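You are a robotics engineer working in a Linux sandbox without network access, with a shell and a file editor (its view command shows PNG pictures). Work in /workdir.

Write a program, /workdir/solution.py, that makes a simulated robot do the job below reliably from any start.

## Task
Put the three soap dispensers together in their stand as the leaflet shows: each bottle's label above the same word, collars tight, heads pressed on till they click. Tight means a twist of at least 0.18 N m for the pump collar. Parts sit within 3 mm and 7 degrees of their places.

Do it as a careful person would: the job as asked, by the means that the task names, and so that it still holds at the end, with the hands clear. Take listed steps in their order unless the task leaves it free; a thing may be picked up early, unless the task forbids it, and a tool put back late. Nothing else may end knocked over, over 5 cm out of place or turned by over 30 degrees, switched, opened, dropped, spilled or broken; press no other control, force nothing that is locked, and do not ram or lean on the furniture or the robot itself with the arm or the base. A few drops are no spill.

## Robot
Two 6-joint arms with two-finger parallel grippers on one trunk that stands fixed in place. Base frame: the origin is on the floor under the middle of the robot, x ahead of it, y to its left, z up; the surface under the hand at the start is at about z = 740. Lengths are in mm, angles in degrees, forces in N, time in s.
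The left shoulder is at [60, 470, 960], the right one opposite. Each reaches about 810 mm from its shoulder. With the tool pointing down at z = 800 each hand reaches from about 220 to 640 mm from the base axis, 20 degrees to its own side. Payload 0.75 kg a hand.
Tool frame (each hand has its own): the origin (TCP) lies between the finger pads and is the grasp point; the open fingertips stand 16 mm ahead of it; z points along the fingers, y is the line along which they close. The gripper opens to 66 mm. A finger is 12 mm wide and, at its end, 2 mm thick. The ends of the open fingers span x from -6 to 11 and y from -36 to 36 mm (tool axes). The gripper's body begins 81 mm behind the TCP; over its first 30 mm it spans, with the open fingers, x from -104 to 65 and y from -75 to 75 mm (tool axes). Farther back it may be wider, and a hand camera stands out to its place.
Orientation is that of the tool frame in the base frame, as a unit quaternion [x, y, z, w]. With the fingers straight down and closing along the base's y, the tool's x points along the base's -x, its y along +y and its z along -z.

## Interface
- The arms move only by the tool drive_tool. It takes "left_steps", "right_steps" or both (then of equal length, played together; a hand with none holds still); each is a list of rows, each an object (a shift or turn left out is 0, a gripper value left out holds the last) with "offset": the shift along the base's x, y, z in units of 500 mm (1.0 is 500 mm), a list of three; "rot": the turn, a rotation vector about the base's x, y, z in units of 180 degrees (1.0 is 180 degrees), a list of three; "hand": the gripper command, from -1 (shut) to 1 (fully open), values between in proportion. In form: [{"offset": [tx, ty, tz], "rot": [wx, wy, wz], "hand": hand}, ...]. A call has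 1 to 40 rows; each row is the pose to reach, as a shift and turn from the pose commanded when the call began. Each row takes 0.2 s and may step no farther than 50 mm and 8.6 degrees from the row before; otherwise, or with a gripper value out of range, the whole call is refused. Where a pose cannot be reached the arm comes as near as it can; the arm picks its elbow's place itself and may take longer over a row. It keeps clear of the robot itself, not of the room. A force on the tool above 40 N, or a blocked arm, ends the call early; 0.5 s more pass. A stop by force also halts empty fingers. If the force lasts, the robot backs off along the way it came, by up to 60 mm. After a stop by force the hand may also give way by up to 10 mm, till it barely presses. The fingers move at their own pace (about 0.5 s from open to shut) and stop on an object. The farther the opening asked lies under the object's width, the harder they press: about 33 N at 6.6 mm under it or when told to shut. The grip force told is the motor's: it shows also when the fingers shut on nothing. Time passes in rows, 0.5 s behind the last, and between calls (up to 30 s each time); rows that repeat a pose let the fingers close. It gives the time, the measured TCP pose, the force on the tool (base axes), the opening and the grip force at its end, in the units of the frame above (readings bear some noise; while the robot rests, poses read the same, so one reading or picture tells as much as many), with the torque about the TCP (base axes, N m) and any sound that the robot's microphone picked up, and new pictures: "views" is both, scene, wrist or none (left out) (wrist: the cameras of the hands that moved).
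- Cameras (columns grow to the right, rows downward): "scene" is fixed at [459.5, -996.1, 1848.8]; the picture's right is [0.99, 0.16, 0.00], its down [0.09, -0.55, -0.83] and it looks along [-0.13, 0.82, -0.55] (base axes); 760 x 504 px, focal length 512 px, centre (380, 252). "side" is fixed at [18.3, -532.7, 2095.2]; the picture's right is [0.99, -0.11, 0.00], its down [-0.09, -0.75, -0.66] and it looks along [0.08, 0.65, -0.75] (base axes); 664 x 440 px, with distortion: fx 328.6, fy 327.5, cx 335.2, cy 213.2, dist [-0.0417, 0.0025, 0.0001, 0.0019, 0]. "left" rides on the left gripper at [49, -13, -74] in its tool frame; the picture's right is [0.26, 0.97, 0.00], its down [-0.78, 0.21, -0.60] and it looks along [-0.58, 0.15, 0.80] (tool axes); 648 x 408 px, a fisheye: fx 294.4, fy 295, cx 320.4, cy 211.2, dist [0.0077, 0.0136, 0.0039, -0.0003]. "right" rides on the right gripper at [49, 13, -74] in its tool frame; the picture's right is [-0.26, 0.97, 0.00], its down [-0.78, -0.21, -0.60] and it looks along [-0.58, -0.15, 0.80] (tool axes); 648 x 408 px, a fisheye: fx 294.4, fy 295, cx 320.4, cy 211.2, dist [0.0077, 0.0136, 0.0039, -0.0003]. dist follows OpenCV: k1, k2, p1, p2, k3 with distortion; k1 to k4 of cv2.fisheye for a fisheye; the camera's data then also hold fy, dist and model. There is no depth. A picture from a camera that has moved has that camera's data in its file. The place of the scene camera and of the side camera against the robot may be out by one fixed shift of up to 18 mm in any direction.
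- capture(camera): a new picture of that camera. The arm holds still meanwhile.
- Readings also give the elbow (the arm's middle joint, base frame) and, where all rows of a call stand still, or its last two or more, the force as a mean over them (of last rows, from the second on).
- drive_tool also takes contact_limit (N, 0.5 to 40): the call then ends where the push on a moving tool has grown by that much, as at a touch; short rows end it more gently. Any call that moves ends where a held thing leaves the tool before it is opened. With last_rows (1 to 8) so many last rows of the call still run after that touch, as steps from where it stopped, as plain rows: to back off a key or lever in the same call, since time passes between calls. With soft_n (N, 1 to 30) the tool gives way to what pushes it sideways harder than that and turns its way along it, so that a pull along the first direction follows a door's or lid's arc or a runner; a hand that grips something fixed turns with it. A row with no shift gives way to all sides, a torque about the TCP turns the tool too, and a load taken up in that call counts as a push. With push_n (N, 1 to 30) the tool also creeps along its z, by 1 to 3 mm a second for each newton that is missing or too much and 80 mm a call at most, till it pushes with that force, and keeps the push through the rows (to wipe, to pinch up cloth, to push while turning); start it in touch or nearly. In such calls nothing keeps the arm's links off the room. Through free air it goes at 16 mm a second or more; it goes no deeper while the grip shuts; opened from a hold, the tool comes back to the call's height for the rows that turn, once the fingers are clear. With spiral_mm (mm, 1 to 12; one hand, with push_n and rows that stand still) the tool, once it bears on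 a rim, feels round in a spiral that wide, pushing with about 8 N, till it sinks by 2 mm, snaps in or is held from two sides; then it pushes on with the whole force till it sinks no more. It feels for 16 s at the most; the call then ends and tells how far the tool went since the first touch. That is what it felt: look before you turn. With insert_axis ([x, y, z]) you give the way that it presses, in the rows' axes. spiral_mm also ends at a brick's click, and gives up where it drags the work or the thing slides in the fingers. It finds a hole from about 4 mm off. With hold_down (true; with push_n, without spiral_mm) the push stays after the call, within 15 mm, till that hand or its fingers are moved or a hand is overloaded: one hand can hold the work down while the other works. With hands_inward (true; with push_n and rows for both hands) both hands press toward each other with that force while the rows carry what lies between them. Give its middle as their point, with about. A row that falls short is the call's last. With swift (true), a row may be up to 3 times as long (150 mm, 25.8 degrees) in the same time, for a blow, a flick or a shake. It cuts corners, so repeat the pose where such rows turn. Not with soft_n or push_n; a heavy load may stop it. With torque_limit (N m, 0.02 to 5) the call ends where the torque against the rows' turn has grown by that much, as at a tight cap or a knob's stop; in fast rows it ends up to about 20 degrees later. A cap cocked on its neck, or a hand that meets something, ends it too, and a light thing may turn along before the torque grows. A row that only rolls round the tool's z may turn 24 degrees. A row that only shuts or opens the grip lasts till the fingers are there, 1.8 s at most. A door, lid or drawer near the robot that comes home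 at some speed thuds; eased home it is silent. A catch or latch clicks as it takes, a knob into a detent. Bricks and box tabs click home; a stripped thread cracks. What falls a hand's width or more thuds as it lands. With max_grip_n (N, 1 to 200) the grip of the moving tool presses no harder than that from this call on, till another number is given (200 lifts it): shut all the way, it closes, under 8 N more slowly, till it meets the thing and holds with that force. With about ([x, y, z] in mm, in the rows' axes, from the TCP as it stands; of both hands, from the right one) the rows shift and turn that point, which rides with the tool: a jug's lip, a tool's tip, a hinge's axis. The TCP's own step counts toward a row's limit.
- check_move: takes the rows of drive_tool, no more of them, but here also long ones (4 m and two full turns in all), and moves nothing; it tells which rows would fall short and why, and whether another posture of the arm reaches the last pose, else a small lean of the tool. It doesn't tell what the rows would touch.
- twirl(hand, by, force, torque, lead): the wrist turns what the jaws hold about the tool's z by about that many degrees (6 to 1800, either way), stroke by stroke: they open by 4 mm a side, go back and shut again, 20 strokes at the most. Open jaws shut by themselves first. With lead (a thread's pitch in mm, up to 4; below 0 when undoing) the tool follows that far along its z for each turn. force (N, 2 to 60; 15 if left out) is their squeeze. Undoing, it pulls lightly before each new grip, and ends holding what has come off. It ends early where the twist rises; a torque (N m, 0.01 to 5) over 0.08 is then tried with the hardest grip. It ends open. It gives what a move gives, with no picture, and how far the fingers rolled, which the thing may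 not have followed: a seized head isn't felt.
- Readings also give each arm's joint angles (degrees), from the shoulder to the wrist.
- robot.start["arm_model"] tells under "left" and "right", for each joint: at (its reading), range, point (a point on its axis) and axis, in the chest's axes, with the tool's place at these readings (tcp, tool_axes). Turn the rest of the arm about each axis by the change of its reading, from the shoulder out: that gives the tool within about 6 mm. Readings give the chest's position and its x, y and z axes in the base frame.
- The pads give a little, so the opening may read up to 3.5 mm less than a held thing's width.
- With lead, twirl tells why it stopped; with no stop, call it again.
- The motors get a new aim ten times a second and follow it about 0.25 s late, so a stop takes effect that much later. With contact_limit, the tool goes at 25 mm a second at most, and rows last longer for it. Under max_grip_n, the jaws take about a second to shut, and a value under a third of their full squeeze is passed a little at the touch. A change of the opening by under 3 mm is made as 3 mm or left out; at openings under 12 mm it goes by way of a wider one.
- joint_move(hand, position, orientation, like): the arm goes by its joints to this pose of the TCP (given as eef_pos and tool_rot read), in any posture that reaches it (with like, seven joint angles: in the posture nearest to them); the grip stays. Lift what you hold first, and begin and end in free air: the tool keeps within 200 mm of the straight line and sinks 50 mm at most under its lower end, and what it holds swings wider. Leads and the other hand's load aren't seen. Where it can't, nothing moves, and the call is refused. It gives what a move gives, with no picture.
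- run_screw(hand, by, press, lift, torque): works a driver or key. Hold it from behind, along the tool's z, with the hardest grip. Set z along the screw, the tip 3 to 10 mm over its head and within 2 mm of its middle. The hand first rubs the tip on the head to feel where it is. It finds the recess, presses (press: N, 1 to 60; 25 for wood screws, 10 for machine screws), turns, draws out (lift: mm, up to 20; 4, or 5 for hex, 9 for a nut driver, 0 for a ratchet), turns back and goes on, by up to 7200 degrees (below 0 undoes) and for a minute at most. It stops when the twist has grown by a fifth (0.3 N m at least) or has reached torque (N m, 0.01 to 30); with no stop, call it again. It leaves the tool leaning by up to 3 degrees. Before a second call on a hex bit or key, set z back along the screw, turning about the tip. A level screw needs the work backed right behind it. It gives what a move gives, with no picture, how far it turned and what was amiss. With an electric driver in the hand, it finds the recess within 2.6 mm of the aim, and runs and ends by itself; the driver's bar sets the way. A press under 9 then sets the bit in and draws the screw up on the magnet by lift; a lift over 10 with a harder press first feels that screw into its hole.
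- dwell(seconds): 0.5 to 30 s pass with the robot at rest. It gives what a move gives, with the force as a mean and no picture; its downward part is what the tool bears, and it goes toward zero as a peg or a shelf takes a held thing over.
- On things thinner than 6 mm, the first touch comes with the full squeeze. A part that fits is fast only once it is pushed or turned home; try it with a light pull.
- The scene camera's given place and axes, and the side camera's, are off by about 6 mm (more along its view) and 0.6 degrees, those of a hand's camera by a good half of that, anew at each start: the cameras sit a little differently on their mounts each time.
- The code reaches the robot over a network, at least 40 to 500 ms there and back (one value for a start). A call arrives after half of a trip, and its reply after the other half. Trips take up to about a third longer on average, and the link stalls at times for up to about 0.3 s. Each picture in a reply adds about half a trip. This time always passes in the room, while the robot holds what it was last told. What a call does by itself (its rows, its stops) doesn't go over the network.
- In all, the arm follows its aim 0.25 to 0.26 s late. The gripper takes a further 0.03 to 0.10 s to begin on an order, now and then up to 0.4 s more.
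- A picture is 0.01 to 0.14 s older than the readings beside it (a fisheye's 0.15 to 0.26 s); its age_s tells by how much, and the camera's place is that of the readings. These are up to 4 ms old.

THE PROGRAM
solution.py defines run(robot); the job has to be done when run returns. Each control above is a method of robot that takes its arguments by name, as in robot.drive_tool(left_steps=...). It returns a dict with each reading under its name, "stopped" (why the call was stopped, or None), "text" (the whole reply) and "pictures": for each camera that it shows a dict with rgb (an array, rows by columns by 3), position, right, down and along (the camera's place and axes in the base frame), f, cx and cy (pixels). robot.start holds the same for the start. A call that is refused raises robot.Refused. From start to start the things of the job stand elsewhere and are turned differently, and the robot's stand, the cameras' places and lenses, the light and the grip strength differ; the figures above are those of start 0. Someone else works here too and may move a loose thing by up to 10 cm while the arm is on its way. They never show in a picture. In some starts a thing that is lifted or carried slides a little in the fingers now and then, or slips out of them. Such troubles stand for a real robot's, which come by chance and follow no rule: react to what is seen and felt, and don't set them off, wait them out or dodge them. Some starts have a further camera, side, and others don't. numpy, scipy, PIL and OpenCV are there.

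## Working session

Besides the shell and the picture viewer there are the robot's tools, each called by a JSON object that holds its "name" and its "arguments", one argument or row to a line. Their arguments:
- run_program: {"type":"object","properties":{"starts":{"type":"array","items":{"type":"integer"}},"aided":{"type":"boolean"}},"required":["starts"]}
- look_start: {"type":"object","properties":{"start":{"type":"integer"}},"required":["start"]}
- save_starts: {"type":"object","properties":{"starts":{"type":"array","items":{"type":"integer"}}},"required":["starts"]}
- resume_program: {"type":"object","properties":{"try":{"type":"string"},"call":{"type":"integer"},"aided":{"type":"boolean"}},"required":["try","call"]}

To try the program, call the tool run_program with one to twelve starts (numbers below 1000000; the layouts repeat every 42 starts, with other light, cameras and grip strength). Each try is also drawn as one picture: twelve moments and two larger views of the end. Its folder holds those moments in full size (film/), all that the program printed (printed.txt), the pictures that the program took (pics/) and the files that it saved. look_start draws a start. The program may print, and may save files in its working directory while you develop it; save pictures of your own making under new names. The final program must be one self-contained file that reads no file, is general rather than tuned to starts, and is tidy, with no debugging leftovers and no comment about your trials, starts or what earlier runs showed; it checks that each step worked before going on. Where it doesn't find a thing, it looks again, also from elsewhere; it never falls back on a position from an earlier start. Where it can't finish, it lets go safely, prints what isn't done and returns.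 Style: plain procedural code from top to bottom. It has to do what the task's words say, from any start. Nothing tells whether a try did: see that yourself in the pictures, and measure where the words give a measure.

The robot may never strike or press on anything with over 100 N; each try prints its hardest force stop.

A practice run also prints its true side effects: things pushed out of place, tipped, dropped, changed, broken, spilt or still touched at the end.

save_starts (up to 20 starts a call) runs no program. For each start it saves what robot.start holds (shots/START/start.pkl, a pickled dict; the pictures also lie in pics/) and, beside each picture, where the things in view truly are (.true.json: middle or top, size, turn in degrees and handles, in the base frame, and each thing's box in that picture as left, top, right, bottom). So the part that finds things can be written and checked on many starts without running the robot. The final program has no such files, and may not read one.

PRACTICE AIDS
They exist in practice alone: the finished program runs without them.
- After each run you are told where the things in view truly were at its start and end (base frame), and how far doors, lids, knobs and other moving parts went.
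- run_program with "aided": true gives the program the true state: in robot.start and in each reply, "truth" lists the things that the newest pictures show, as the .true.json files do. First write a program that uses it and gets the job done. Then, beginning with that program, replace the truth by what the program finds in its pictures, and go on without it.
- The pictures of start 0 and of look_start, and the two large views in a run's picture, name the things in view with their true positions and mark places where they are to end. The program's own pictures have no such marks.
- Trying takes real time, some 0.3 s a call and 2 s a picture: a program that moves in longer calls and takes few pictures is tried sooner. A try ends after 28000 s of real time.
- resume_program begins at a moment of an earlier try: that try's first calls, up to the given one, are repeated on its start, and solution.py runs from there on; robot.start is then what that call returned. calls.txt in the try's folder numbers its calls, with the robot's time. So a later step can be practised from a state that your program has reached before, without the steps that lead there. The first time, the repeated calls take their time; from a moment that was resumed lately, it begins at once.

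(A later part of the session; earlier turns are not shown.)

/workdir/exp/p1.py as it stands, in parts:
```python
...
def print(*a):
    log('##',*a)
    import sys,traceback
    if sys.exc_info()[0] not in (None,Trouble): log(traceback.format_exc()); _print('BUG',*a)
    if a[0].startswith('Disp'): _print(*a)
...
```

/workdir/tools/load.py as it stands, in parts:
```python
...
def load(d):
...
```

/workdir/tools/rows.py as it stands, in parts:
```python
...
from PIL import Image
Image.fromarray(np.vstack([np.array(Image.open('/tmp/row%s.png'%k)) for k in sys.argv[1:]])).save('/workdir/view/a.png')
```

{"name": "run_program", "arguments": {
  "starts": [1350,1356,1358,1359,1364,1366,1369,1370,1371,1378,1381,1383]
}}

```text
start 1350: the program ran to its end; ended at 1055 s after 394 calls; force stops 0; side effects: none; picture: runs/026_start1350/film.png
truly, at the start (base frame, mm): dispenser stand middle [477.0, -34.0, 769.0], turned -92.0 degrees; blue dispenser bottle middle [561.0, 265.0, 805.0], turned -22.0 degrees; neck seal middle [475.0, 267.0, 756.0], turned 76.0 degrees; soap pump middle [509.0, -270.0, 816.0], turned -92.0 degrees; pump spring middle [275.0, -151.0, 760.0], turned 96.0 degrees; green dispenser bottle middle [381.0, 384.0, 805.0], turned 105.0 degrees; neck seal middle [315.0, 311.0, 756.0], turned 92.0 degrees; soap pump middle [507.0, -325.0, 816.0], turned -92.0 degrees; pump spring middle [381.0, 121.0, 760.0], turned -134.0 degrees; orange dispenser bottle middle [299.0, 42.0, 805.0], turned -108.0 degrees; neck seal middle [569.0, 70.0, 756.0], turned 162.0 degrees; soap pump middle [505.0, -380.0, 816.0], turned -92.0 degrees; pump spring middle [353.0, -58.0, 760.0], turned 61.0 degrees; pump collar middle [330.0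, -108.0, 761.0], turned 52.0 degrees; pump head middle [257.0, -303.0, 762.0], turned -15.0 degrees; pump collar middle [553.0, -82.0, 761.0], turned -142.0 degrees
truly, at the end (base frame, mm): dispenser stand middle [309.0, -49.0, 769.0], turned -94.0 degrees; blue dispenser bottle middle [315.0, 41.0, 817.0], turned -95.0 degrees; soap pump middle [303.0, -138.0, 854.0], turned -63.0 degrees; pump spring middle [304.0, -139.0, 888.0], turned 92.0 degrees; green dispenser bottle middle [310.0, -49.0, 817.0], turned -94.0 degrees; soap pump middle [315.0, 41.0, 854.0], turned -50.0 degrees; pump spring middle [315.0, 40.0, 888.0], turned 129.0 degrees; orange dispenser bottle middle [303.0, -138.0, 817.0], turned -95.0 degrees; soap pump middle [309.0, -48.0, 854.0], turned -50.0 degrees; pump spring middle [309.0, -48.0, 888.0], turned 76.0 degrees; pump collar middle [303.0, -138.0, 871.0], turned 40.0 degrees; pump head middle [292.0, -137.0, 908.0], turned -94.0 degrees; pump collar middle [310.0, -49.0, 871.0], turned -120.0 degrees; pump head middle [304.0, 42.0, 907.0], turned -94.0 degrees; pump collar middle [315.0, 41.0, 871.0], turned 166.0 degrees; pump head middle [298.0, -47.0, 907.0], turned -93.0 degrees
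Dispenser 1: done
Dispenser 2: done
Dispenser 3: done

start 1356: the program ran to its end; ended at 1183 s after 468 calls; force stops 0; side effects: none; picture: runs/026_start1356/film.png
truly, at the start (base frame, mm): dispenser stand middle [519.0, 221.0, 769.0], turned -92.0 degrees; blue dispenser bottle middle [361.0, 483.0, 805.0], turned -82.0 degrees; neck seal middle [301.0, 368.0, 756.0], turned -27.0 degrees; soap pump middle [549.0, -15.0, 816.0], turned -92.0 degrees; pump spring middle [413.0, 182.0, 760.0], turned 176.0 degrees; green dispenser bottle middle [415.0, 621.0, 805.0], turned -132.0 degrees; neck seal middle [417.0, 256.0, 756.0], turned 153.0 degrees; soap pump middle [547.0, -70.0, 816.0], turned -92.0 degrees; pump spring middle [313.0, 215.0, 760.0], turned 160.0 degrees; orange dispenser bottle middle [522.0, 466.0, 805.0], turned -177.0 degrees; soap pump middle [545.0, -125.0, 816.0], turned -92.0 degrees; pump spring middle [339.0, 30.0, 760.0], turned 85.0 degrees; pump collar middle [628.0, 494.0, 761.0], turned 133.0 degrees; pump head middle [394.0, 38.0, 762.0], turned 81.0 degrees; pump collar middle [543.0, 540.0, 761.0], turned -125.0 degrees; pump head middle [432.0, -178.0, 762.0], turned 105.0 degrees
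truly, at the end (base frame, mm): dispenser stand middle [319.0, -51.0, 769.0], turned -92.0 degrees; blue dispenser bottle middle [322.0, 39.0, 817.0], turned -92.0 degrees; soap pump middle [322.0, 40.0, 854.0], turned -54.0 degrees; green dispenser bottle middle [319.0, -51.0, 817.0], turned -93.0 degrees; soap pump middle [319.0, -50.0, 854.0], turned -64.0 degrees; pump spring middle [322.0, 39.0, 888.0], turned 140.0 degrees; orange dispenser bottle middle [316.0, -141.0, 817.0], turned -91.0 degrees; soap pump middle [314.0, -141.0, 854.0], turned -100.0 degrees; pump collar middle [316.0, -141.0, 871.0], turned 107.0 degrees; pump head middle [311.0, 40.0, 907.0], turned -91.0 degrees; pump collar middle [322.0, 39.0, 871.0], turned 147.0 degrees; pump head middle [303.0, -141.0, 908.0], turned -92.0 degrees; pump collar middle [319.0, -51.0, 871.0], turned -150.0 degrees; pump head middle [307.0, -50.0, 908.0], turned -95.0 degrees; dispenser board middle [459.0, 224.0, 746.0], turned -92.0 degrees
Setback: the left arm has no straight way there.
Dispenser 1: done
Dispenser 2: done
Dispenser 3: done

start 1358: the program ran to its end; ended at 972 s after 387 calls; force stops 0; side effects: none; picture: runs/026_start1358/film.png
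truly, at the start (base frame, mm): dispenser stand middle [516.0, 4.0, 769.0], turned -91.0 degrees; blue dispenser bottle middle [494.0, 191.0, 805.0], turned 147.0 degrees; neck seal middle [617.0, 363.0, 756.0], turned 149.0 degrees; soap pump middle [554.0, -232.0, 816.0], turned -91.0 degrees; pump spring middle [411.0, 163.0, 760.0], turned -158.0 degrees; green dispenser bottle middle [473.0, 401.0, 805.0], turned -174.0 degrees; neck seal middle [367.0, 295.0, 756.0], turned 175.0 degrees; soap pump middle [553.0, -287.0, 816.0], turned -91.0 degrees; pump spring middle [453.0, 75.0, 760.0], turned 68.0 degrees; orange dispenser bottle middle [322.0, 128.0, 805.0], turned 145.0 degrees; neck seal middle [618.0, -43.0, 756.0], turned -96.0 degrees; soap pump middle [552.0, -342.0, 816.0], turned -91.0 degrees; pump spring middle [417.0, 76.0, 760.0], turned 63.0 degrees; pump collar middle [625.0, 149.0, 761.0], turned -27.0 degrees; pump head middle [411.0, -131.0, 762.0], turned -108.0 degrees; pump collar middle [614.0, 251.0, 761.0], turned 174.0 degrees
truly, at the end (base frame, mm): dispenser stand middle [338.0, -44.0, 769.0], turned -87.0 degrees; blue dispenser bottle middle [333.0, 46.0, 817.0], turned -88.0 degrees; soap pump middle [332.0, 46.0, 854.0], turned -52.0 degrees; pump spring middle [337.0, -44.0, 888.0], turned -169.0 degrees; green dispenser bottle middle [338.0, -44.0, 817.0], turned -88.0 degrees; soap pump middle [343.0, -134.0, 854.0], turned -55.0 degrees; pump spring middle [343.0, -135.0, 888.0], turned -70.0 degrees; orange dispenser bottle middle [343.0, -134.0, 817.0], turned -87.0 degrees; soap pump middle [337.0, -43.0, 854.0], turned -46.0 degrees; pump spring middle [333.0, 46.0, 888.0], turned 52.0 degrees; pump collar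 middle [338.0, -44.0, 871.0], turned -72.0 degrees; pump head middle [331.0, -135.0, 907.0], turned -87.0 degrees; pump collar middle [333.0, 46.0, 871.0], turned 131.0 degrees; pump head middle [321.0, 46.0, 907.0], turned -87.0 degrees; pump collar middle [343.0, -134.0, 871.0], turned -175.0 degrees; pump head middle [326.0, -44.0, 907.0], turned -87.0 degrees
Dispenser 1: done
Dispenser 2: done
Dispenser 3: done

start 1359: the program ran to its end; ended at 4408 s after 750 calls; force stops 2, the hardest at 62 N; side effects: none; picture: runs/026_start1359/film.png
truly, at the start (base frame, mm): dispenser stand middle [612.0, 137.0, 769.0], turned -89.0 degrees; blue dispenser bottle middle [466.0, 616.0, 805.0], turned -121.0 degrees; soap pump middle [566.0, -58.0, 816.0], turned -90.0 degrees; pump spring middle [451.0, 92.0, 760.0], turned 180.0 degrees; green dispenser bottle middle [490.0, 318.0, 805.0], turned 6.0 degrees; soap pump middle [566.0, -113.0, 816.0], turned -90.0 degrees; pump spring middle [297.0, 224.0, 760.0], turned 18.0 degrees; orange dispenser bottle middle [351.0, 432.0, 805.0], turned -148.0 degrees; neck seal middle [393.0, 548.0, 756.0], turned -52.0 degrees; soap pump middle [566.0, -168.0, 816.0], turned -90.0 degrees; pump spring middle [348.0, 147.0, 760.0], turned -131.0 degrees; pump collar middle [513.0, 105.0, 761.0], turned 152.0 degrees; pump head middle [319.0, -20.0, 762.0], turned -1.0 degrees; pump collar middle [426.0, -19.0, 761.0], turned 51.0 degrees; pump head middle [351.0, -104.0, 762.0], turned -81.0 degrees; pump collar middle [571.0, 383.0, 761.0], turned 122.0 degrees
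truly, at the end (base frame, mm): dispenser stand middle [356.0, -40.0, 773.0], turned -85.0 degrees; blue dispenser bottle middle [349.0, 50.0, 819.0], turned -85.0 degrees; soap pump middle [348.0, 51.0, 856.0], turned -91.0 degrees; pump spring middle [356.0, -36.0, 892.0], turned 168.0 degrees; green dispenser bottle middle [356.0, -38.0, 821.0], turned -85.0 degrees; soap pump middle [364.0, -127.0, 861.0], turned -117.0 degrees; orange dispenser bottle middle [365.0, -129.0, 824.0], turned -85.0 degrees; soap pump middle [355.0, -38.0, 858.0], turned -70.0 degrees; pump spring middle [364.0, -126.0, 895.0], turned 88.0 degrees; pump collar middle [356.0, -37.0, 875.0], turned 127.0 degrees; pump head middle [336.0, 52.0, 908.0], turned -84.0 degrees; pump collar middle [349.0, 52.0, 872.0], turned -119.0 degrees; pump head middle [352.0, -126.0, 914.0], turned -85.0 degrees; pump collar middle [365.0, -127.0, 878.0], turned -4.0 degrees; pump head middle [365.0, -196.0, 762.0], turned 63.0 degrees; pump holder middle [408.0, -261.0, 794.0], turned -92.0 degrees
Setback: the head is no longer where it was.
Setback: the stand is no longer where it was.
Setback: the pump is no longer where it was.
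Setback: a move ended early: stopped in row 14 (right hand): the force on the tool passed its limit at 46 N (the readings are from after the stop); the commanded pose is now the measured one.
Setback: the pump is no longer where it was.
Setback: a move ended early: stopped in row 19 (right hand): the force on the tool passed its limit at 62 N (the readings are from after the stop); the commanded pose is now the measured one.
Setback: the pump is no longer where it was.
Setback: the head is out of reach.
Setback: the head is out of reach.
Setback: the head is out of reach.
Setback: the head is out of reach.
Setback: the head is out of reach.
Setback: the head is out of reach.
Setback: the head is out of reach.
Setback: the head is out of reach.
Setback: the head is out of reach.
Setback: the head is out of reach.
Setback: the head is out of reach.
Setback: the head is out of reach.
Setback: the head is out of reach.
Setback: the head is out of reach.
Setback: the head is out of reach.
Setback: the head is out of reach.
Setback: the head is out of reach.
Setback: the head is out of reach.
Dispenser 1: done
Dispenser 2: not done: head
Dispenser 3: done

start 1364: the program ran to its end; ended at 1045 s after 385 calls; force stops 0; side effects: none; picture: runs/026_start1364/film.png
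truly, at the start (base frame, mm): dispenser stand middle [521.0, 22.0, 769.0], turned -88.0 degrees; blue dispenser bottle middle [620.0, 410.0, 805.0], turned -125.0 degrees; neck seal middle [625.0, 221.0, 756.0], turned 120.0 degrees; soap pump middle [568.0, -212.0, 816.0], turned -88.0 degrees; pump spring middle [441.0, -15.0, 760.0], turned 147.0 degrees; green dispenser bottle middle [483.0, 394.0, 805.0], turned -130.0 degrees; neck seal middle [485.0, 301.0, 756.0], turned -34.0 degrees; soap pump middle [569.0, -267.0, 816.0], turned -88.0 degrees; pump spring middle [353.0, 141.0, 760.0], turned -27.0 degrees; orange dispenser bottle middle [318.0, 258.0, 805.0], turned 140.0 degrees; neck seal middle [400.0, 356.0, 756.0], turned -14.0 degrees; soap pump middle [571.0, -322.0, 816.0], turned -88.0 degrees; pump spring middle [494.0, -339.0, 760.0], turned -171.0 degrees; pump collar middle [387.0, 233.0, 761.0], turned -97.0 degrees; pump head middle [345.0, 72.0, 762.0], turned -4.0 degrees; pump collar middle [601.0, 53.0, 761.0], turned 47.0 degrees
truly, at the end (base frame, mm): dispenser stand middle [328.0, -53.0, 769.0], turned -88.0 degrees; blue dispenser bottle middle [325.0, 37.0, 817.0], turned -90.0 degrees; neck seal middle [330.0, -143.0, 869.0], turned 109.0 degrees; soap pump middle [326.0, 38.0, 854.0], turned -58.0 degrees; pump spring middle [328.0, -52.0, 888.0], turned 152.0 degrees; green dispenser bottle middle [328.0, -53.0, 817.0], turned -89.0 degrees; neck seal middle [328.0, -53.0, 869.0], turned -90.0 degrees; soap pump middle [330.0, -143.0, 854.0], turned -59.0 degrees; pump spring middle [327.0, 38.0, 888.0], turned -23.0 degrees; orange dispenser bottle middle [330.0, -143.0, 817.0], turned -89.0 degrees; neck seal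 middle [326.0, 37.0, 869.0], turned -52.0 degrees; soap pump middle [328.0, -53.0, 854.0], turned -34.0 degrees; pump spring middle [330.0, -144.0, 888.0], turned -137.0 degrees; pump collar middle [325.0, 37.0, 871.0], turned -132.0 degrees; pump head middle [315.0, 37.0, 907.0], turned -87.0 degrees; pump collar middle [328.0, -53.0, 871.0], turned 44.0 degrees
Dispenser 1: done
Dispenser 2: done
Dispenser 3: done

start 1366: the program ran to its end; ended at 1433 s after 486 calls; force stops 0; side effects: none; picture: runs/026_start1366/film.png
truly, at the start (base frame, mm): dispenser stand middle [565.0, 214.0, 769.0], turned -89.0 degrees; blue dispenser bottle middle [672.0, 395.0, 805.0], turned 169.0 degrees; neck seal middle [527.0, 433.0, 756.0], turned -126.0 degrees; soap pump middle [610.0, -20.0, 816.0], turned -89.0 degrees; pump spring middle [335.0, 311.0, 760.0], turned -158.0 degrees; green dispenser bottle middle [461.0, 601.0, 805.0], turned -61.0 degrees; neck seal middle [395.0, 490.0, 756.0], turned -1.0 degrees; soap pump middle [611.0, -75.0, 816.0], turned -89.0 degrees; pump spring middle [456.0, 69.0, 760.0], turned -78.0 degrees; orange dispenser bottle middle [446.0, 272.0, 805.0], turned 97.0 degrees; soap pump middle [613.0, -130.0, 816.0], turned -89.0 degrees; pump spring middle [464.0, -63.0, 760.0], turned -170.0 degrees; pump head middle [509.0, -34.0, 762.0], turned 5.0 degrees; pump collar middle [380.0, 75.0, 761.0], turned 52.0 degrees; pump head middle [403.0, 192.0, 762.0], turned 141.0 degrees; pump collar middle [347.0, 444.0, 761.0], turned -169.0 degrees
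truly, at the end (base frame, mm): dispenser stand middle [394.0, -40.0, 769.0], turned -86.0 degrees; blue dispenser bottle middle [389.0, 50.0, 817.0], turned -87.0 degrees; soap pump middle [394.0, -41.0, 854.0], turned -147.0 degrees; pump spring middle [393.0, -41.0, 888.0], turned 21.0 degrees; green dispenser bottle middle [394.0, -40.0, 817.0], turned -87.0 degrees; soap pump middle [389.0, 51.0, 854.0], turned -105.0 degrees; pump spring middle [388.0, 51.0, 888.0], turned -60.0 degrees; orange dispenser bottle middle [400.0, -130.0, 817.0], turned -88.0 degrees; soap pump middle [400.0, -130.0, 854.0], turned -101.0 degrees; pump spring middle [399.0, -129.0, 888.0], turned -29.0 degrees; pump collar middle [389.0, 50.0, 871.0], turned 26.0 degrees; pump head middle [382.0, -41.0, 907.0], turned -87.0 degrees; pump collar middle [394.0, -40.0, 871.0], turned 36.0 degrees; pump head middle [377.0, 50.0, 907.0], turned -85.0 degrees; pump collar middle [400.0, -130.0, 871.0], turned -41.0 degrees; pump head middle [388.0, -130.0, 907.0], turned -86.0 degrees
Setback: the pump did not come between the fingers.
Setback: the spring does not go onto its seat.
Dispenser 1: done
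Dispenser 2: done
Dispenser 3: done

start 1369: the program ran to its end; ended at 1759 s after 365 calls; force stops 0; side effects: none; picture: runs/026_start1369/film.png
truly, at the start (base frame, mm): dispenser stand middle [517.0, 63.0, 769.0], turned -92.0 degrees; blue dispenser bottle middle [507.0, 361.0, 805.0], turned -51.0 degrees; neck seal middle [496.0, 449.0, 756.0], turned -103.0 degrees; soap pump middle [550.0, -173.0, 816.0], turned -92.0 degrees; pump spring middle [415.0, -3.0, 760.0], turned -150.0 degrees; green dispenser bottle middle [391.0, 303.0, 805.0], turned 58.0 degrees; neck seal middle [637.0, 424.0, 756.0], turned 43.0 degrees; soap pump middle [548.0, -228.0, 816.0], turned -92.0 degrees; pump spring middle [314.0, 263.0, 760.0], turned -73.0 degrees; orange dispenser bottle middle [618.0, 87.0, 805.0], turned 81.0 degrees; neck seal middle [502.0, 493.0, 756.0], turned -137.0 degrees; soap pump middle [547.0, -283.0, 816.0], turned -92.0 degrees; pump spring middle [369.0, 109.0, 760.0], turned -153.0 degrees; pump collar middle [582.0, 368.0, 761.0], turned -136.0 degrees; pump head middle [584.0, -362.0, 762.0], turned 0.0 degrees; pump collar middle [363.0, 405.0, 761.0], turned -144.0 degrees
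truly, at the end (base frame, mm): dispenser stand middle [310.0, -51.0, 769.0], turned -92.0 degrees; blue dispenser bottle middle [313.0, 39.0, 817.0], turned -92.0 degrees; neck seal middle [312.0, 39.0, 869.0], turned -157.0 degrees; soap pump middle [312.0, 39.0, 854.0], turned -65.0 degrees; pump spring middle [319.0, 171.0, 760.0], turned -149.0 degrees; green dispenser bottle middle [309.0, -51.0, 817.0], turned -92.0 degrees; neck seal middle [310.0, -51.0, 869.0], turned -8.0 degrees; soap pump middle [307.0, -141.0, 854.0], turned -34.0 degrees; pump spring middle [314.0, 263.0, 760.0], turned -73.0 degrees; orange dispenser bottle middle [307.0, -141.0, 817.0], turned -93.0 degrees; neck seal middle [307.0, -142.0, 869.0], turned 73.0 degrees; soap pump middle [309.0, -51.0, 854.0], turned -49.0 degrees; pump spring middle [371.0, 199.0, 760.0], turned -152.0 degrees; pump collar middle [582.0, 368.0, 761.0], turned -136.0 degrees; pump head middle [584.0, -363.0, 762.0], turned 0.0 degrees; pump collar middle [363.0, 404.0, 761.0], turned -144.0 degrees
Setback: the pump is not on its seat.
Setback: the pump is no longer where it was.
Dispenser 1: not done: pump, collar, spring, head
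Dispenser 2: not done: collar, spring, head
Dispenser 3: not done: collar, spring, head

start 1370: the program ran to its end; ended at 1185 s after 417 calls; force stops 0; side effects: none; picture: runs/026_start1370/film.png
truly, at the start (base frame, mm): dispenser stand middle [518.0, -13.0, 769.0], turned -89.0 degrees; blue dispenser bottle middle [462.0, 397.0, 805.0], turned -152.0 degrees; neck seal middle [429.0, 202.0, 756.0], turned -2.0 degrees; soap pump middle [561.0, -248.0, 816.0], turned -89.0 degrees; pump spring middle [326.0, 27.0, 760.0], turned 124.0 degrees; green dispenser bottle middle [619.0, 267.0, 805.0], turned 73.0 degrees; neck seal middle [526.0, 415.0, 756.0], turned -69.0 degrees; soap pump middle [562.0, -303.0, 816.0], turned -89.0 degrees; pump spring middle [440.0, 238.0, 760.0], turned 7.0 degrees; orange dispenser bottle middle [500.0, 185.0, 805.0], turned -144.0 degrees; neck seal middle [298.0, 257.0, 756.0], turned 73.0 degrees; soap pump middle [563.0, -358.0, 816.0], turned -89.0 degrees; pump spring middle [585.0, -8.0, 760.0], turned 5.0 degrees; pump collar middle [361.0, 273.0, 761.0], turned -68.0 degrees; pump head middle [424.0, -435.0, 762.0], turned 94.0 degrees; pump collar middle [416.0, -33.0, 761.0], turned -50.0 degrees
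truly, at the end (base frame, mm): dispenser stand middle [333.0, -54.0, 769.0], turned -91.0 degrees; blue dispenser bottle middle [334.0, 36.0, 817.0], turned -92.0 degrees; neck seal middle [332.0, -144.0, 869.0], turned -124.0 degrees; soap pump middle [334.0, 36.0, 854.0], turned -58.0 degrees; pump spring middle [334.0, 36.0, 888.0], turned 119.0 degrees; green dispenser bottle middle [333.0, -54.0, 817.0], turned -91.0 degrees; neck seal middle [334.0, -54.0, 869.0], turned -121.0 degrees; soap pump middle [332.0, -145.0, 854.0], turned -64.0 degrees; pump spring middle [333.0, -54.0, 888.0], turned -50.0 degrees; orange dispenser bottle middle [332.0, -144.0, 817.0], turned -92.0 degrees; soap pump middle [333.0, -54.0, 854.0], turned -46.0 degrees; pump spring middle [332.0, -145.0, 888.0], turned 54.0 degrees; pump collar middle [334.0, 36.0, 871.0], turned -112.0 degrees; pump head middle [323.0, 36.0, 907.0], turned -90.0 degrees; pump collar middle [332.0, -144.0, 871.0], turned 72.0 degrees; pump head middle [321.0, -145.0, 907.0], turned -90.0 degrees
Setback: the spring is no longer where it was.
Dispenser 1: done
Dispenser 2: done
Dispenser 3: done

start 1371: the program ran to its end; ended at 1120 s after 437 calls; force stops 0; side effects: none; picture: runs/026_start1371/film.png
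truly, at the start (base frame, mm): dispenser stand middle [510.0, 157.0, 769.0], turned -90.0 degrees; blue dispenser bottle middle [539.0, 452.0, 805.0], turned -84.0 degrees; neck seal middle [427.0, 199.0, 756.0], turned 107.0 degrees; soap pump middle [551.0, -78.0, 816.0], turned -90.0 degrees; pump spring middle [351.0, 302.0, 760.0], turned 148.0 degrees; green dispenser bottle middle [512.0, 544.0, 805.0], turned -19.0 degrees; neck seal middle [322.0, 419.0, 756.0], turned 88.0 degrees; soap pump middle [551.0, -133.0, 816.0], turned -90.0 degrees; pump spring middle [440.0, -35.0, 760.0], turned 115.0 degrees; orange dispenser bottle middle [604.0, 325.0, 805.0], turned -151.0 degrees; neck seal middle [412.0, 248.0, 756.0], turned -112.0 degrees; soap pump middle [551.0, -188.0, 816.0], turned -90.0 degrees; pump spring middle [480.0, -52.0, 760.0], turned -122.0 degrees; pump collar middle [608.0, 413.0, 761.0], turned -174.0 degrees; pump head middle [315.0, -62.0, 762.0], turned 23.0 degrees; pump collar middle [290.0, 338.0, 761.0], turned -69.0 degrees
truly, at the end (base frame, mm): dispenser stand middle [326.0, -53.0, 769.0], turned -89.0 degrees; blue dispenser bottle middle [323.0, 37.0, 817.0], turned -89.0 degrees; neck seal middle [326.0, -53.0, 869.0], turned 14.0 degrees; soap pump middle [324.0, 38.0, 854.0], turned -75.0 degrees; pump spring middle [323.0, 37.0, 888.0], turned 113.0 degrees; green dispenser bottle middle [326.0, -53.0, 817.0], turned -90.0 degrees; neck seal middle [328.0, -142.0, 869.0], turned -60.0 degrees; soap pump middle [327.0, -143.0, 854.0], turned -43.0 degrees; pump spring middle [326.0, -54.0, 888.0], turned -105.0 degrees; orange dispenser bottle middle [328.0, -143.0, 817.0], turned -89.0 degrees; neck seal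 middle [324.0, 37.0, 869.0], turned -135.0 degrees; soap pump middle [326.0, -53.0, 854.0], turned 90.0 degrees; pump spring middle [328.0, -143.0, 888.0], turned -91.0 degrees; pump collar middle [323.0, 37.0, 871.0], turned 124.0 degrees; pump head middle [316.0, -143.0, 907.0], turned -88.0 degrees; pump collar middle [326.0, -53.0, 871.0], turned 35.0 degrees
Setback: the pump sits askew.
Setback: the pump sits askew.
Dispenser 1: done
Dispenser 2: done
Dispenser 3: done

start 1378: the program ran to its end; ended at 1011 s after 421 calls; force stops 0; side effects: none; picture: runs/026_start1378/film.png
truly, at the start (base frame, mm): dispenser stand middle [516.0, 120.0, 769.0], turned -92.0 degrees; blue dispenser bottle middle [586.0, 352.0, 805.0], turned -157.0 degrees; neck seal middle [404.0, 141.0, 756.0], turned -153.0 degrees; soap pump middle [548.0, -116.0, 816.0], turned -92.0 degrees; pump spring middle [422.0, -25.0, 760.0], turned 162.0 degrees; green dispenser bottle middle [612.0, 242.0, 805.0], turned 6.0 degrees; neck seal middle [445.0, 250.0, 756.0], turned 64.0 degrees; soap pump middle [546.0, -171.0, 816.0], turned -92.0 degrees; pump spring middle [408.0, 81.0, 760.0], turned -28.0 degrees; orange dispenser bottle middle [308.0, 203.0, 805.0], turned 101.0 degrees; neck seal middle [309.0, 328.0, 756.0], turned 133.0 degrees; soap pump middle [544.0, -226.0, 816.0], turned -92.0 degrees; pump spring middle [369.0, 53.0, 760.0], turned -52.0 degrees; pump collar middle [591.0, 67.0, 761.0], turned 168.0 degrees; pump head middle [473.0, -319.0, 762.0], turned -50.0 degrees; pump collar middle [496.0, 428.0, 761.0], turned 101.0 degrees
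truly, at the end (base frame, mm): dispenser stand middle [336.0, -43.0, 769.0], turned -90.0 degrees; blue dispenser bottle middle [336.0, 46.0, 817.0], turned -89.0 degrees; soap pump middle [336.0, 47.0, 854.0], turned -64.0 degrees; pump spring middle [336.0, -134.0, 888.0], turned 117.0 degrees; green dispenser bottle middle [336.0, -44.0, 817.0], turned -90.0 degrees; soap pump middle [336.0, -134.0, 854.0], turned -70.0 degrees; pump spring middle [336.0, -44.0, 888.0], turned -37.0 degrees; orange dispenser bottle middle [336.0, -133.0, 817.0], turned -91.0 degrees; soap pump middle [336.0, -44.0, 854.0], turned -64.0 degrees; pump spring middle [336.0, 46.0, 888.0], turned -62.0 degrees; pump collar middle [336.0, -133.0, 871.0], turned 139.0 degrees; pump head middle [324.0, -44.0, 907.0], turned -90.0 degrees; pump collar middle [336.0, 46.0, 871.0], turned 45.0 degrees; pump head middle [325.0, 47.0, 907.0], turned -91.0 degrees; pump collar middle [336.0, -44.0, 871.0], turned 32.0 degrees; pump head middle [325.0, -134.0, 907.0], turned -89.0 degrees
Dispenser 1: done
Dispenser 2: done
Dispenser 3: done

start 1381: the program ran to its end; ended at 1223 s after 453 calls; force stops 0; side effects: none; picture: runs/026_start1381/film.png
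truly, at the start (base frame, mm): dispenser stand middle [514.0, -67.0, 769.0], turned -89.0 degrees; blue dispenser bottle middle [604.0, 187.0, 805.0], turned 66.0 degrees; neck seal middle [409.0, -35.0, 756.0], turned 119.0 degrees; soap pump middle [557.0, -302.0, 816.0], turned -89.0 degrees; pump spring middle [643.0, -110.0, 748.0], turned -55.0 degrees; green dispenser bottle middle [584.0, 351.0, 805.0], turned 78.0 degrees; neck seal middle [486.0, 351.0, 756.0], turned -130.0 degrees; soap pump middle [558.0, -357.0, 816.0], turned -89.0 degrees; pump spring middle [325.0, 16.0, 760.0], turned 175.0 degrees; orange dispenser bottle middle [516.0, 145.0, 805.0], turned -167.0 degrees; neck seal middle [604.0, 268.0, 756.0], turned 4.0 degrees; soap pump middle [558.0, -412.0, 816.0], turned -89.0 degrees; pump spring middle [295.0, 77.0, 760.0], turned -8.0 degrees; pump collar middle [435.0, 318.0, 761.0], turned -70.0 degrees; pump head middle [653.0, -318.0, 749.0], turned 61.0 degrees; pump collar middle [419.0, -222.0, 761.0], turned 142.0 degrees
truly, at the end (base frame, mm): dispenser stand middle [324.0, -50.0, 769.0], turned -90.0 degrees; blue dispenser bottle middle [324.0, 40.0, 817.0], turned -91.0 degrees; neck seal middle [323.0, -140.0, 869.0], turned 130.0 degrees; soap pump middle [323.0, -140.0, 854.0], turned -48.0 degrees; pump spring middle [323.0, -140.0, 888.0], turned 109.0 degrees; green dispenser bottle middle [324.0, -50.0, 817.0], turned -91.0 degrees; soap pump middle [324.0, 40.0, 854.0], turned -28.0 degrees; orange dispenser bottle middle [324.0, -140.0, 817.0], turned -91.0 degrees; soap pump middle [325.0, -49.0, 854.0], turned -41.0 degrees; pump collar middle [324.0, 40.0, 871.0], turned -116.0 degrees; pump head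 middle [313.0, 40.0, 907.0], turned -90.0 degrees; pump collar middle [324.0, -50.0, 871.0], turned 156.0 degrees; pump head middle [311.0, -140.0, 907.0], turned -90.0 degrees; pump collar middle [324.0, -140.0, 871.0], turned -75.0 degrees; pump head middle [313.0, -49.0, 907.0], turned -91.0 degrees; pump holder middle [557.0, -357.0, 794.0], turned -89.0 degrees
Setback: a move ended early: stopped in row 7 (right hand): the held thing left the tool; the commanded pose is now the measured one.
Setback: the bottle has left the hand.
Dispenser 1: done
Dispenser 2: done
Dispenser 3: done

start 1383: the program ran to its end; ended at 1277 s after 428 calls; force stops 0; side effects: none; picture: runs/026_start1383/film.png
truly, at the start (base frame, mm): dispenser stand middle [523.0, 208.0, 769.0], turned -89.0 degrees; blue dispenser bottle middle [613.0, 511.0, 805.0], turned -14.0 degrees; neck seal middle [613.0, 314.0, 756.0], turned 51.0 degrees; soap pump middle [566.0, -26.0, 816.0], turned -89.0 degrees; pump spring middle [442.0, 144.0, 760.0], turned 46.0 degrees; green dispenser bottle middle [595.0, 599.0, 805.0], turned 30.0 degrees; neck seal middle [352.0, 192.0, 756.0], turned -75.0 degrees; soap pump middle [567.0, -81.0, 816.0], turned -89.0 degrees; pump spring middle [349.0, -111.0, 760.0], turned 17.0 degrees; orange dispenser bottle middle [307.0, 333.0, 805.0], turned -4.0 degrees; neck seal middle [549.0, 481.0, 756.0], turned -104.0 degrees; soap pump middle [568.0, -136.0, 816.0], turned -89.0 degrees; pump spring middle [338.0, 48.0, 760.0], turned -24.0 degrees; pump collar middle [361.0, 523.0, 761.0], turned -32.0 degrees; pump head middle [411.0, 243.0, 762.0], turned -94.0 degrees; pump collar middle [386.0, 385.0, 761.0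], turned 28.0 degrees
truly, at the end (base frame, mm): dispenser stand middle [340.0, -48.0, 769.0], turned -89.0 degrees; blue dispenser bottle middle [339.0, 41.0, 817.0], turned -90.0 degrees; soap pump middle [339.0, 41.0, 854.0], turned -75.0 degrees; green dispenser bottle middle [340.0, -48.0, 817.0], turned -90.0 degrees; soap pump middle [342.0, -139.0, 854.0], turned -77.0 degrees; pump spring middle [341.0, -139.0, 888.0], turned 9.0 degrees; orange dispenser bottle middle [342.0, -138.0, 817.0], turned -90.0 degrees; soap pump middle [341.0, -48.0, 854.0], turned -44.0 degrees; pump spring middle [341.0, -48.0, 888.0], turned 7.0 degrees; pump collar middle [339.0, 41.0, 871.0], turned -107.0 degrees; pump head middle [328.0, 41.0, 907.0], turned -90.0 degrees; pump collar middle [340.0, -48.0, 871.0], turned 30.0 degrees; pump head middle [330.0, -139.0, 907.0], turned -90.0 degrees; pump collar middle [342.0, -138.0, 871.0], turned -138.0 degrees; pump head middle [329.0, -48.0, 907.0], turned -92.0 degrees; dispenser board middle [462.0, 207.0, 746.0], turned -89.0 degrees
Setback: the bottle does not show between the fingers as it should.
Dispenser 1: done
Dispenser 2: done
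Dispenser 3: done
```

```bash
cd /workdir; ls runs/026_start1359 runs/026_start1359/film; ls runs/026_start1359/pics | wc -l; sed -n 1,3p runs/026_start1359/calls.txt | cut -c1-400; cat runs/026_start1359/printed.txt | head -5; ls runs/026_start1359/pics | sed -n 1,12p; cat runs/026_start1359/pics/$(ls runs/026_start1359/pics | grep json | sed -n 12p)
```

```text
runs/026_start1359:
calls.txt
film
film.png
pics
printed.txt
solution.py

runs/026_start1359/film:
00_0s.png
01_97s.png
02_158s.png
03_336s.png
04_667s.png
05_1032s.png
06_1273s.png
07_1835s.png
08_2615s.png
09_3397s.png
10_3793s.png
11_4408s.png
842
1 2.3 s drive_tool
2 5.7 s drive_tool
3 11.6 s drive_tool
Setback: the head is no longer where it was.
Setback: the stand is no longer where it was.
Setback: the pump is no longer where it was.
Setback: a move ended early: stopped in row 14 (right hand): the force on the tool passed its limit at 46 N (the readings are from after the stop); the commanded pose is now the measured one.
Setback: the pump is no longer where it was.
000_left.json
000_left.png
000_right.json
000_right.png
000_scene.json
000_scene.png
000_side.json
000_side.png
001_left.json
001_left.png
001_right.json
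001_right.png
{"position": [418.5, -142.0, 1053.2], "right": [0.1636, 0.9854, 0.0465], "down": [0.6741, -0.1461, 0.7241], "along": [0.7203, -0.0871, -0.6881], "f": 294.4, "cx": 320.4, "cy": 211.2, "fy": 295.0, "dist": [0.0077, 0.0136, 0.0039, -0.0003], "model": "fisheye", "age_s": 0.203}
```

View /workdir/runs/026_start1359/film.png

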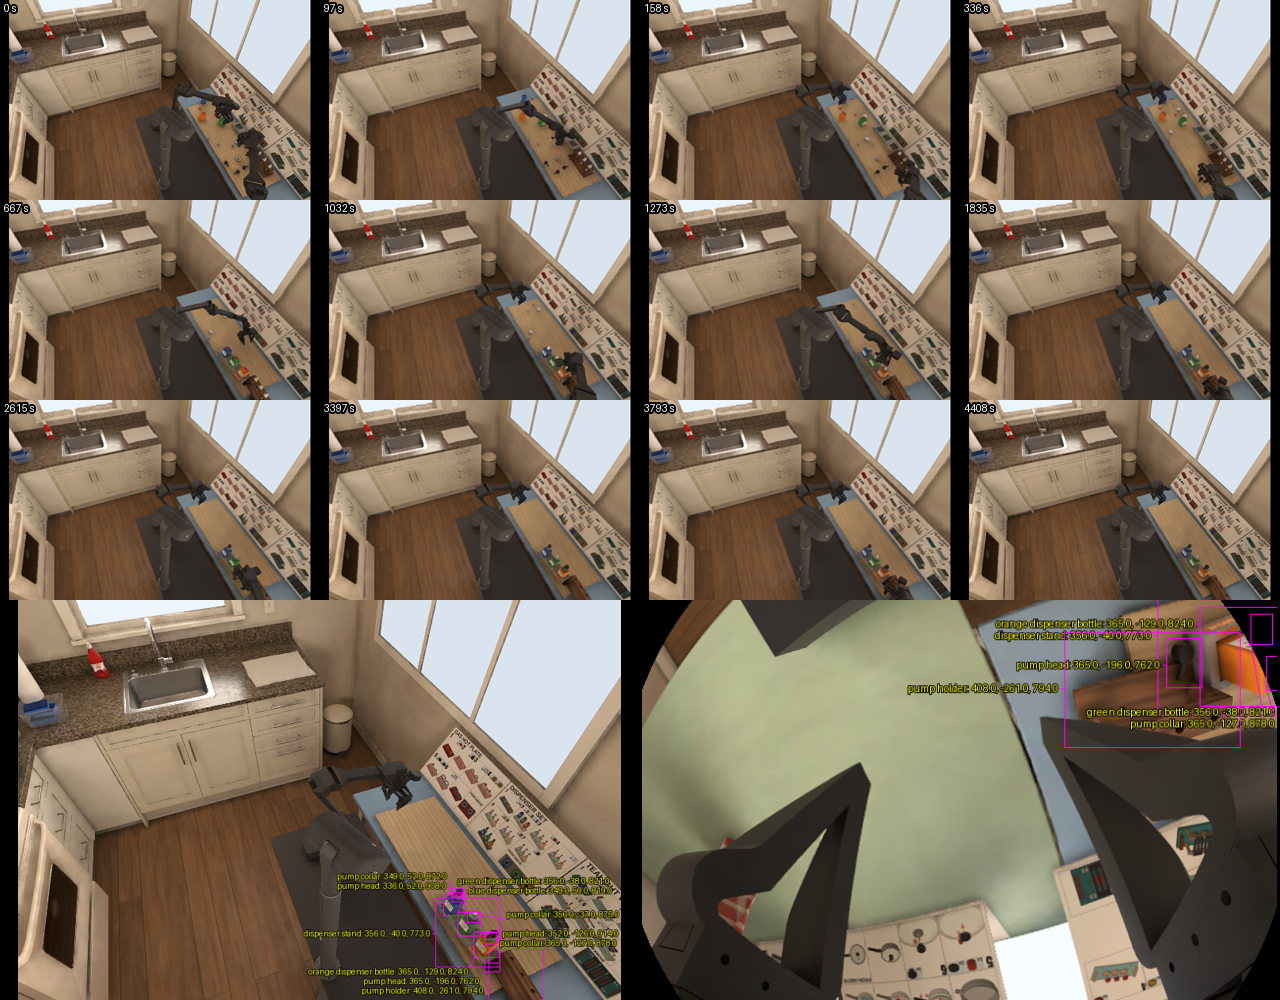

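View /workdir/runs/026_start1369/film.png

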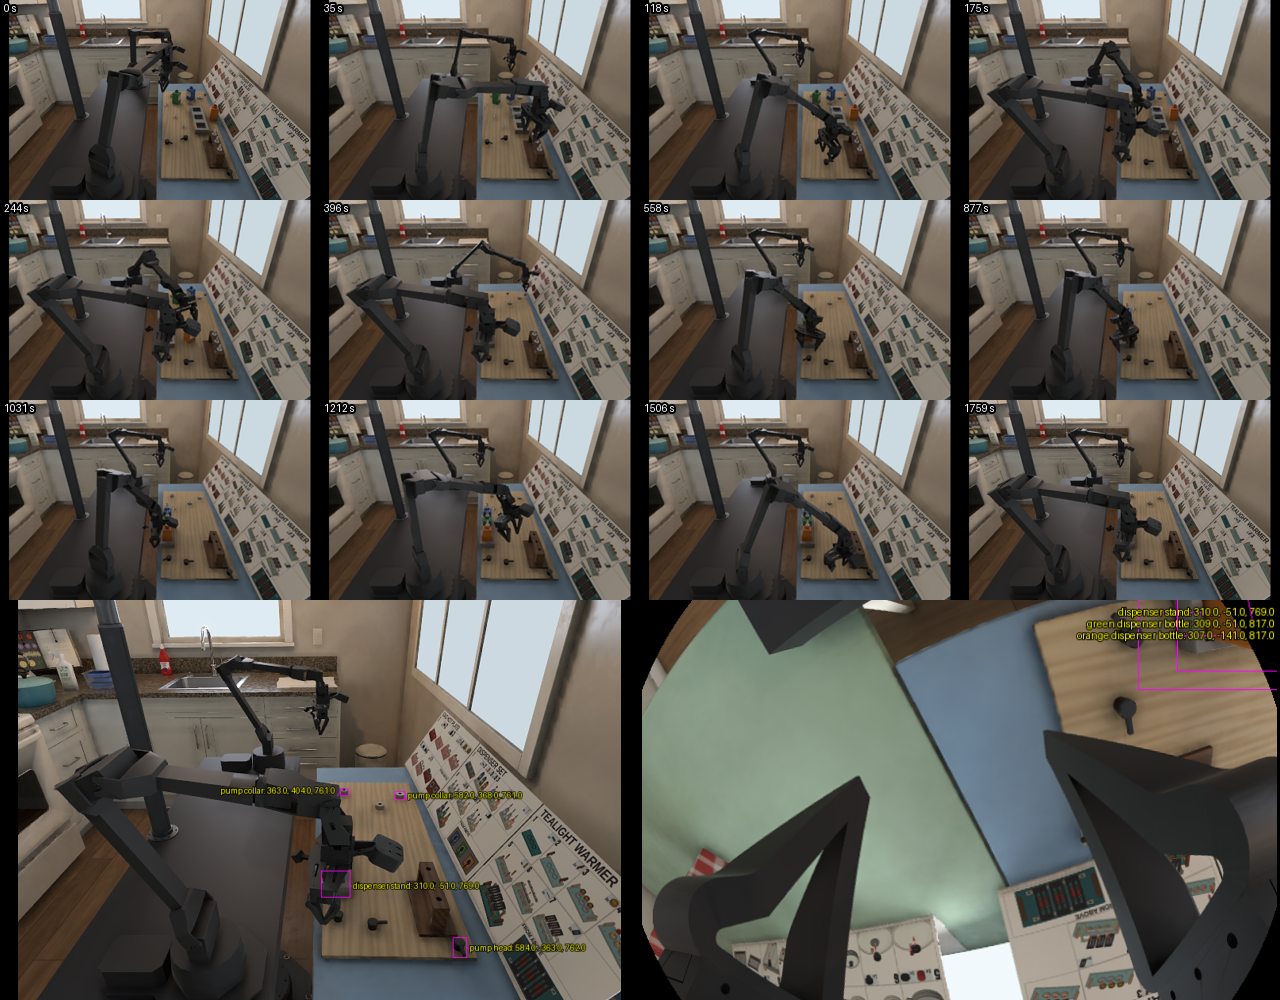

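```bash
cd /workdir; cat > tools/sheet.py <<'E'
import sys,glob,json,os
import numpy as np, cv2
d,a,b=sys.argv[1],int(sys.argv[2]),int(sys.argv[3]); sc=float(sys.argv[4]) if len(sys.argv)>4 else .5
d=glob.glob('/workdir/runs/'+d)[-1]
fs=[f for f in sorted(glob.glob(d+'/pics/*.png')) if a<=int(os.path.basename(f).split('_')[0])<=b and ('left' in f or 'right' in f)]
ims=[]
for f in fs:
    im=cv2.resize(cv2.imread(f),None,fx=sc,fy=sc,interpolation=cv2.INTER_AREA); j=json.load(open(f[:-4]+'.json'))
    cv2.putText(im,os.path.basename(f)[:-4][:6]+' '+' '.join('%.0f'%x for x in j['position']),(3,14),0,.45,(0,255,255),1); ims.append(im)
n=int(1300/ims[0].shape[1]); ims+=[ims[0]*0]*(-len(ims)%n)
cv2.imwrite('/workdir/view/a.png',np.vstack([np.hstack(ims[i:i+n]) for i in range(0,len(ims),n)])); print(len(fs))
E
python - <<'E'
import glob,json,os
for f in sorted(glob.glob('/workdir/runs/026_start1369/pics/*.json')):
    n=int(os.path.basename(f).split('_')[0])
    if n>95 and n<150: print(os.path.basename(f)[:6],[round(x) for x in json.load(open(f))['position']],end='; ')
E
sed -n '180,260p' runs/026_start1369/calls.txt | awk '{printf "%s:%s ",$1,$2}'
```

```text
101_le [304, 15, 954]; 104_ri [445, -164, 953]; 107_ri [284, -124, 960]; 113_ri [256, -123, 958]; 115_le [469, 389, 956]; 119_le [306, 63, 959]; 129_le [307, 90, 963]; 130_le [517, 409, 850]; 135_le [273, -86, 931]; 139_le [261, -66, 921]; 148_le [259, -67, 921]; 180:608.9 181:611.7 182:614.3 183:616.2 184:618.4 185:623.0 186:625.5 187:627.0 188:629.6 189:634.1 190:635.8 191:637.2 192:638.4 193:639.6 194:640.9 195:642.1 196:644.9 197:647.6 198:649.2 199:651.2 200:656.6 201:661.4 202:665.0 203:671.3 204:677.2 205:682.9 206:688.0 207:694.0 208:699.9 209:706.6 210:714.1 211:719.9 212:728.9 213:733.0 214:740.4 215:749.0 216:755.9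 217:762.9 218:770.4 219:777.3 220:785.8 221:794.2 222:799.0 223:802.6 224:808.9 225:814.9 226:820.5 227:825.6 228:831.8 229:837.6 230:844.3 231:851.9 232:857.6 233:865.9 234:869.9 235:877.5 236:886.9 237:893.0 238:899.7 239:908.1 240:917.8 241:925.2 242:935.2 243:939.8 244:947.3 245:955.8 246:960.5 247:964.1 248:970.4 249:976.4 250:982.1 251:987.2 252:993.2 253:999.2 254:1005.9 255:1013.4 256:1019.1 257:1027.3 258:1031.2 259:1038.6 260:1048.5 
```

```bash
cd /workdir; python tools/sheet.py 026_start1369 160 212 .5
```

```text
23
```

View /workdir/view/a.png

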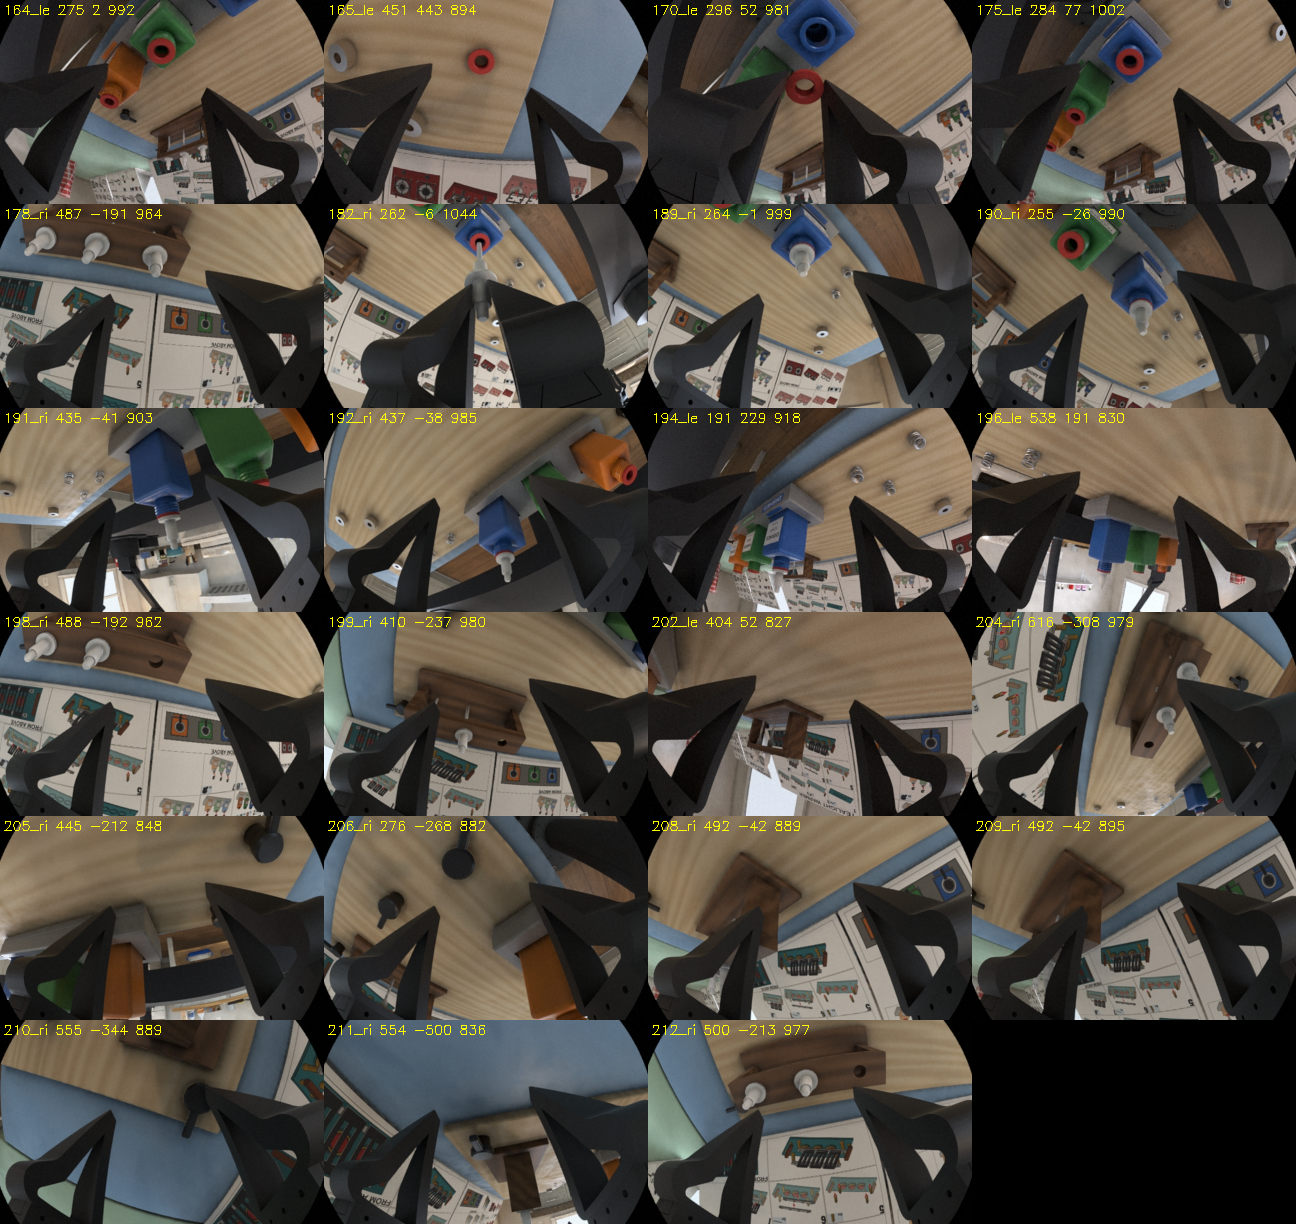

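{"name": "save_starts", "arguments": {
  "starts": [1359,1369,1371,1366,1383,1356]
}}

```text
shots/1359: start.pkl, pics/000_scene.true.json, pics/000_right.true.json, pics/000_left.true.json, pics/000_side.true.json
shots/1369: start.pkl, pics/000_scene.true.json, pics/000_right.true.json, pics/000_left.true.json, pics/000_side.true.json
shots/1371: start.pkl, pics/000_scene.true.json, pics/000_right.true.json, pics/000_left.true.json, pics/000_side.true.json
shots/1366: start.pkl, pics/000_scene.true.json, pics/000_right.true.json, pics/000_left.true.json, pics/000_side.true.json
shots/1383: start.pkl, pics/000_scene.true.json, pics/000_right.true.json, pics/000_left.true.json, pics/000_side.true.json
shots/1356: start.pkl, pics/000_scene.true.json, pics/000_right.true.json, pics/000_left.true.json, pics/000_side.true.json
```

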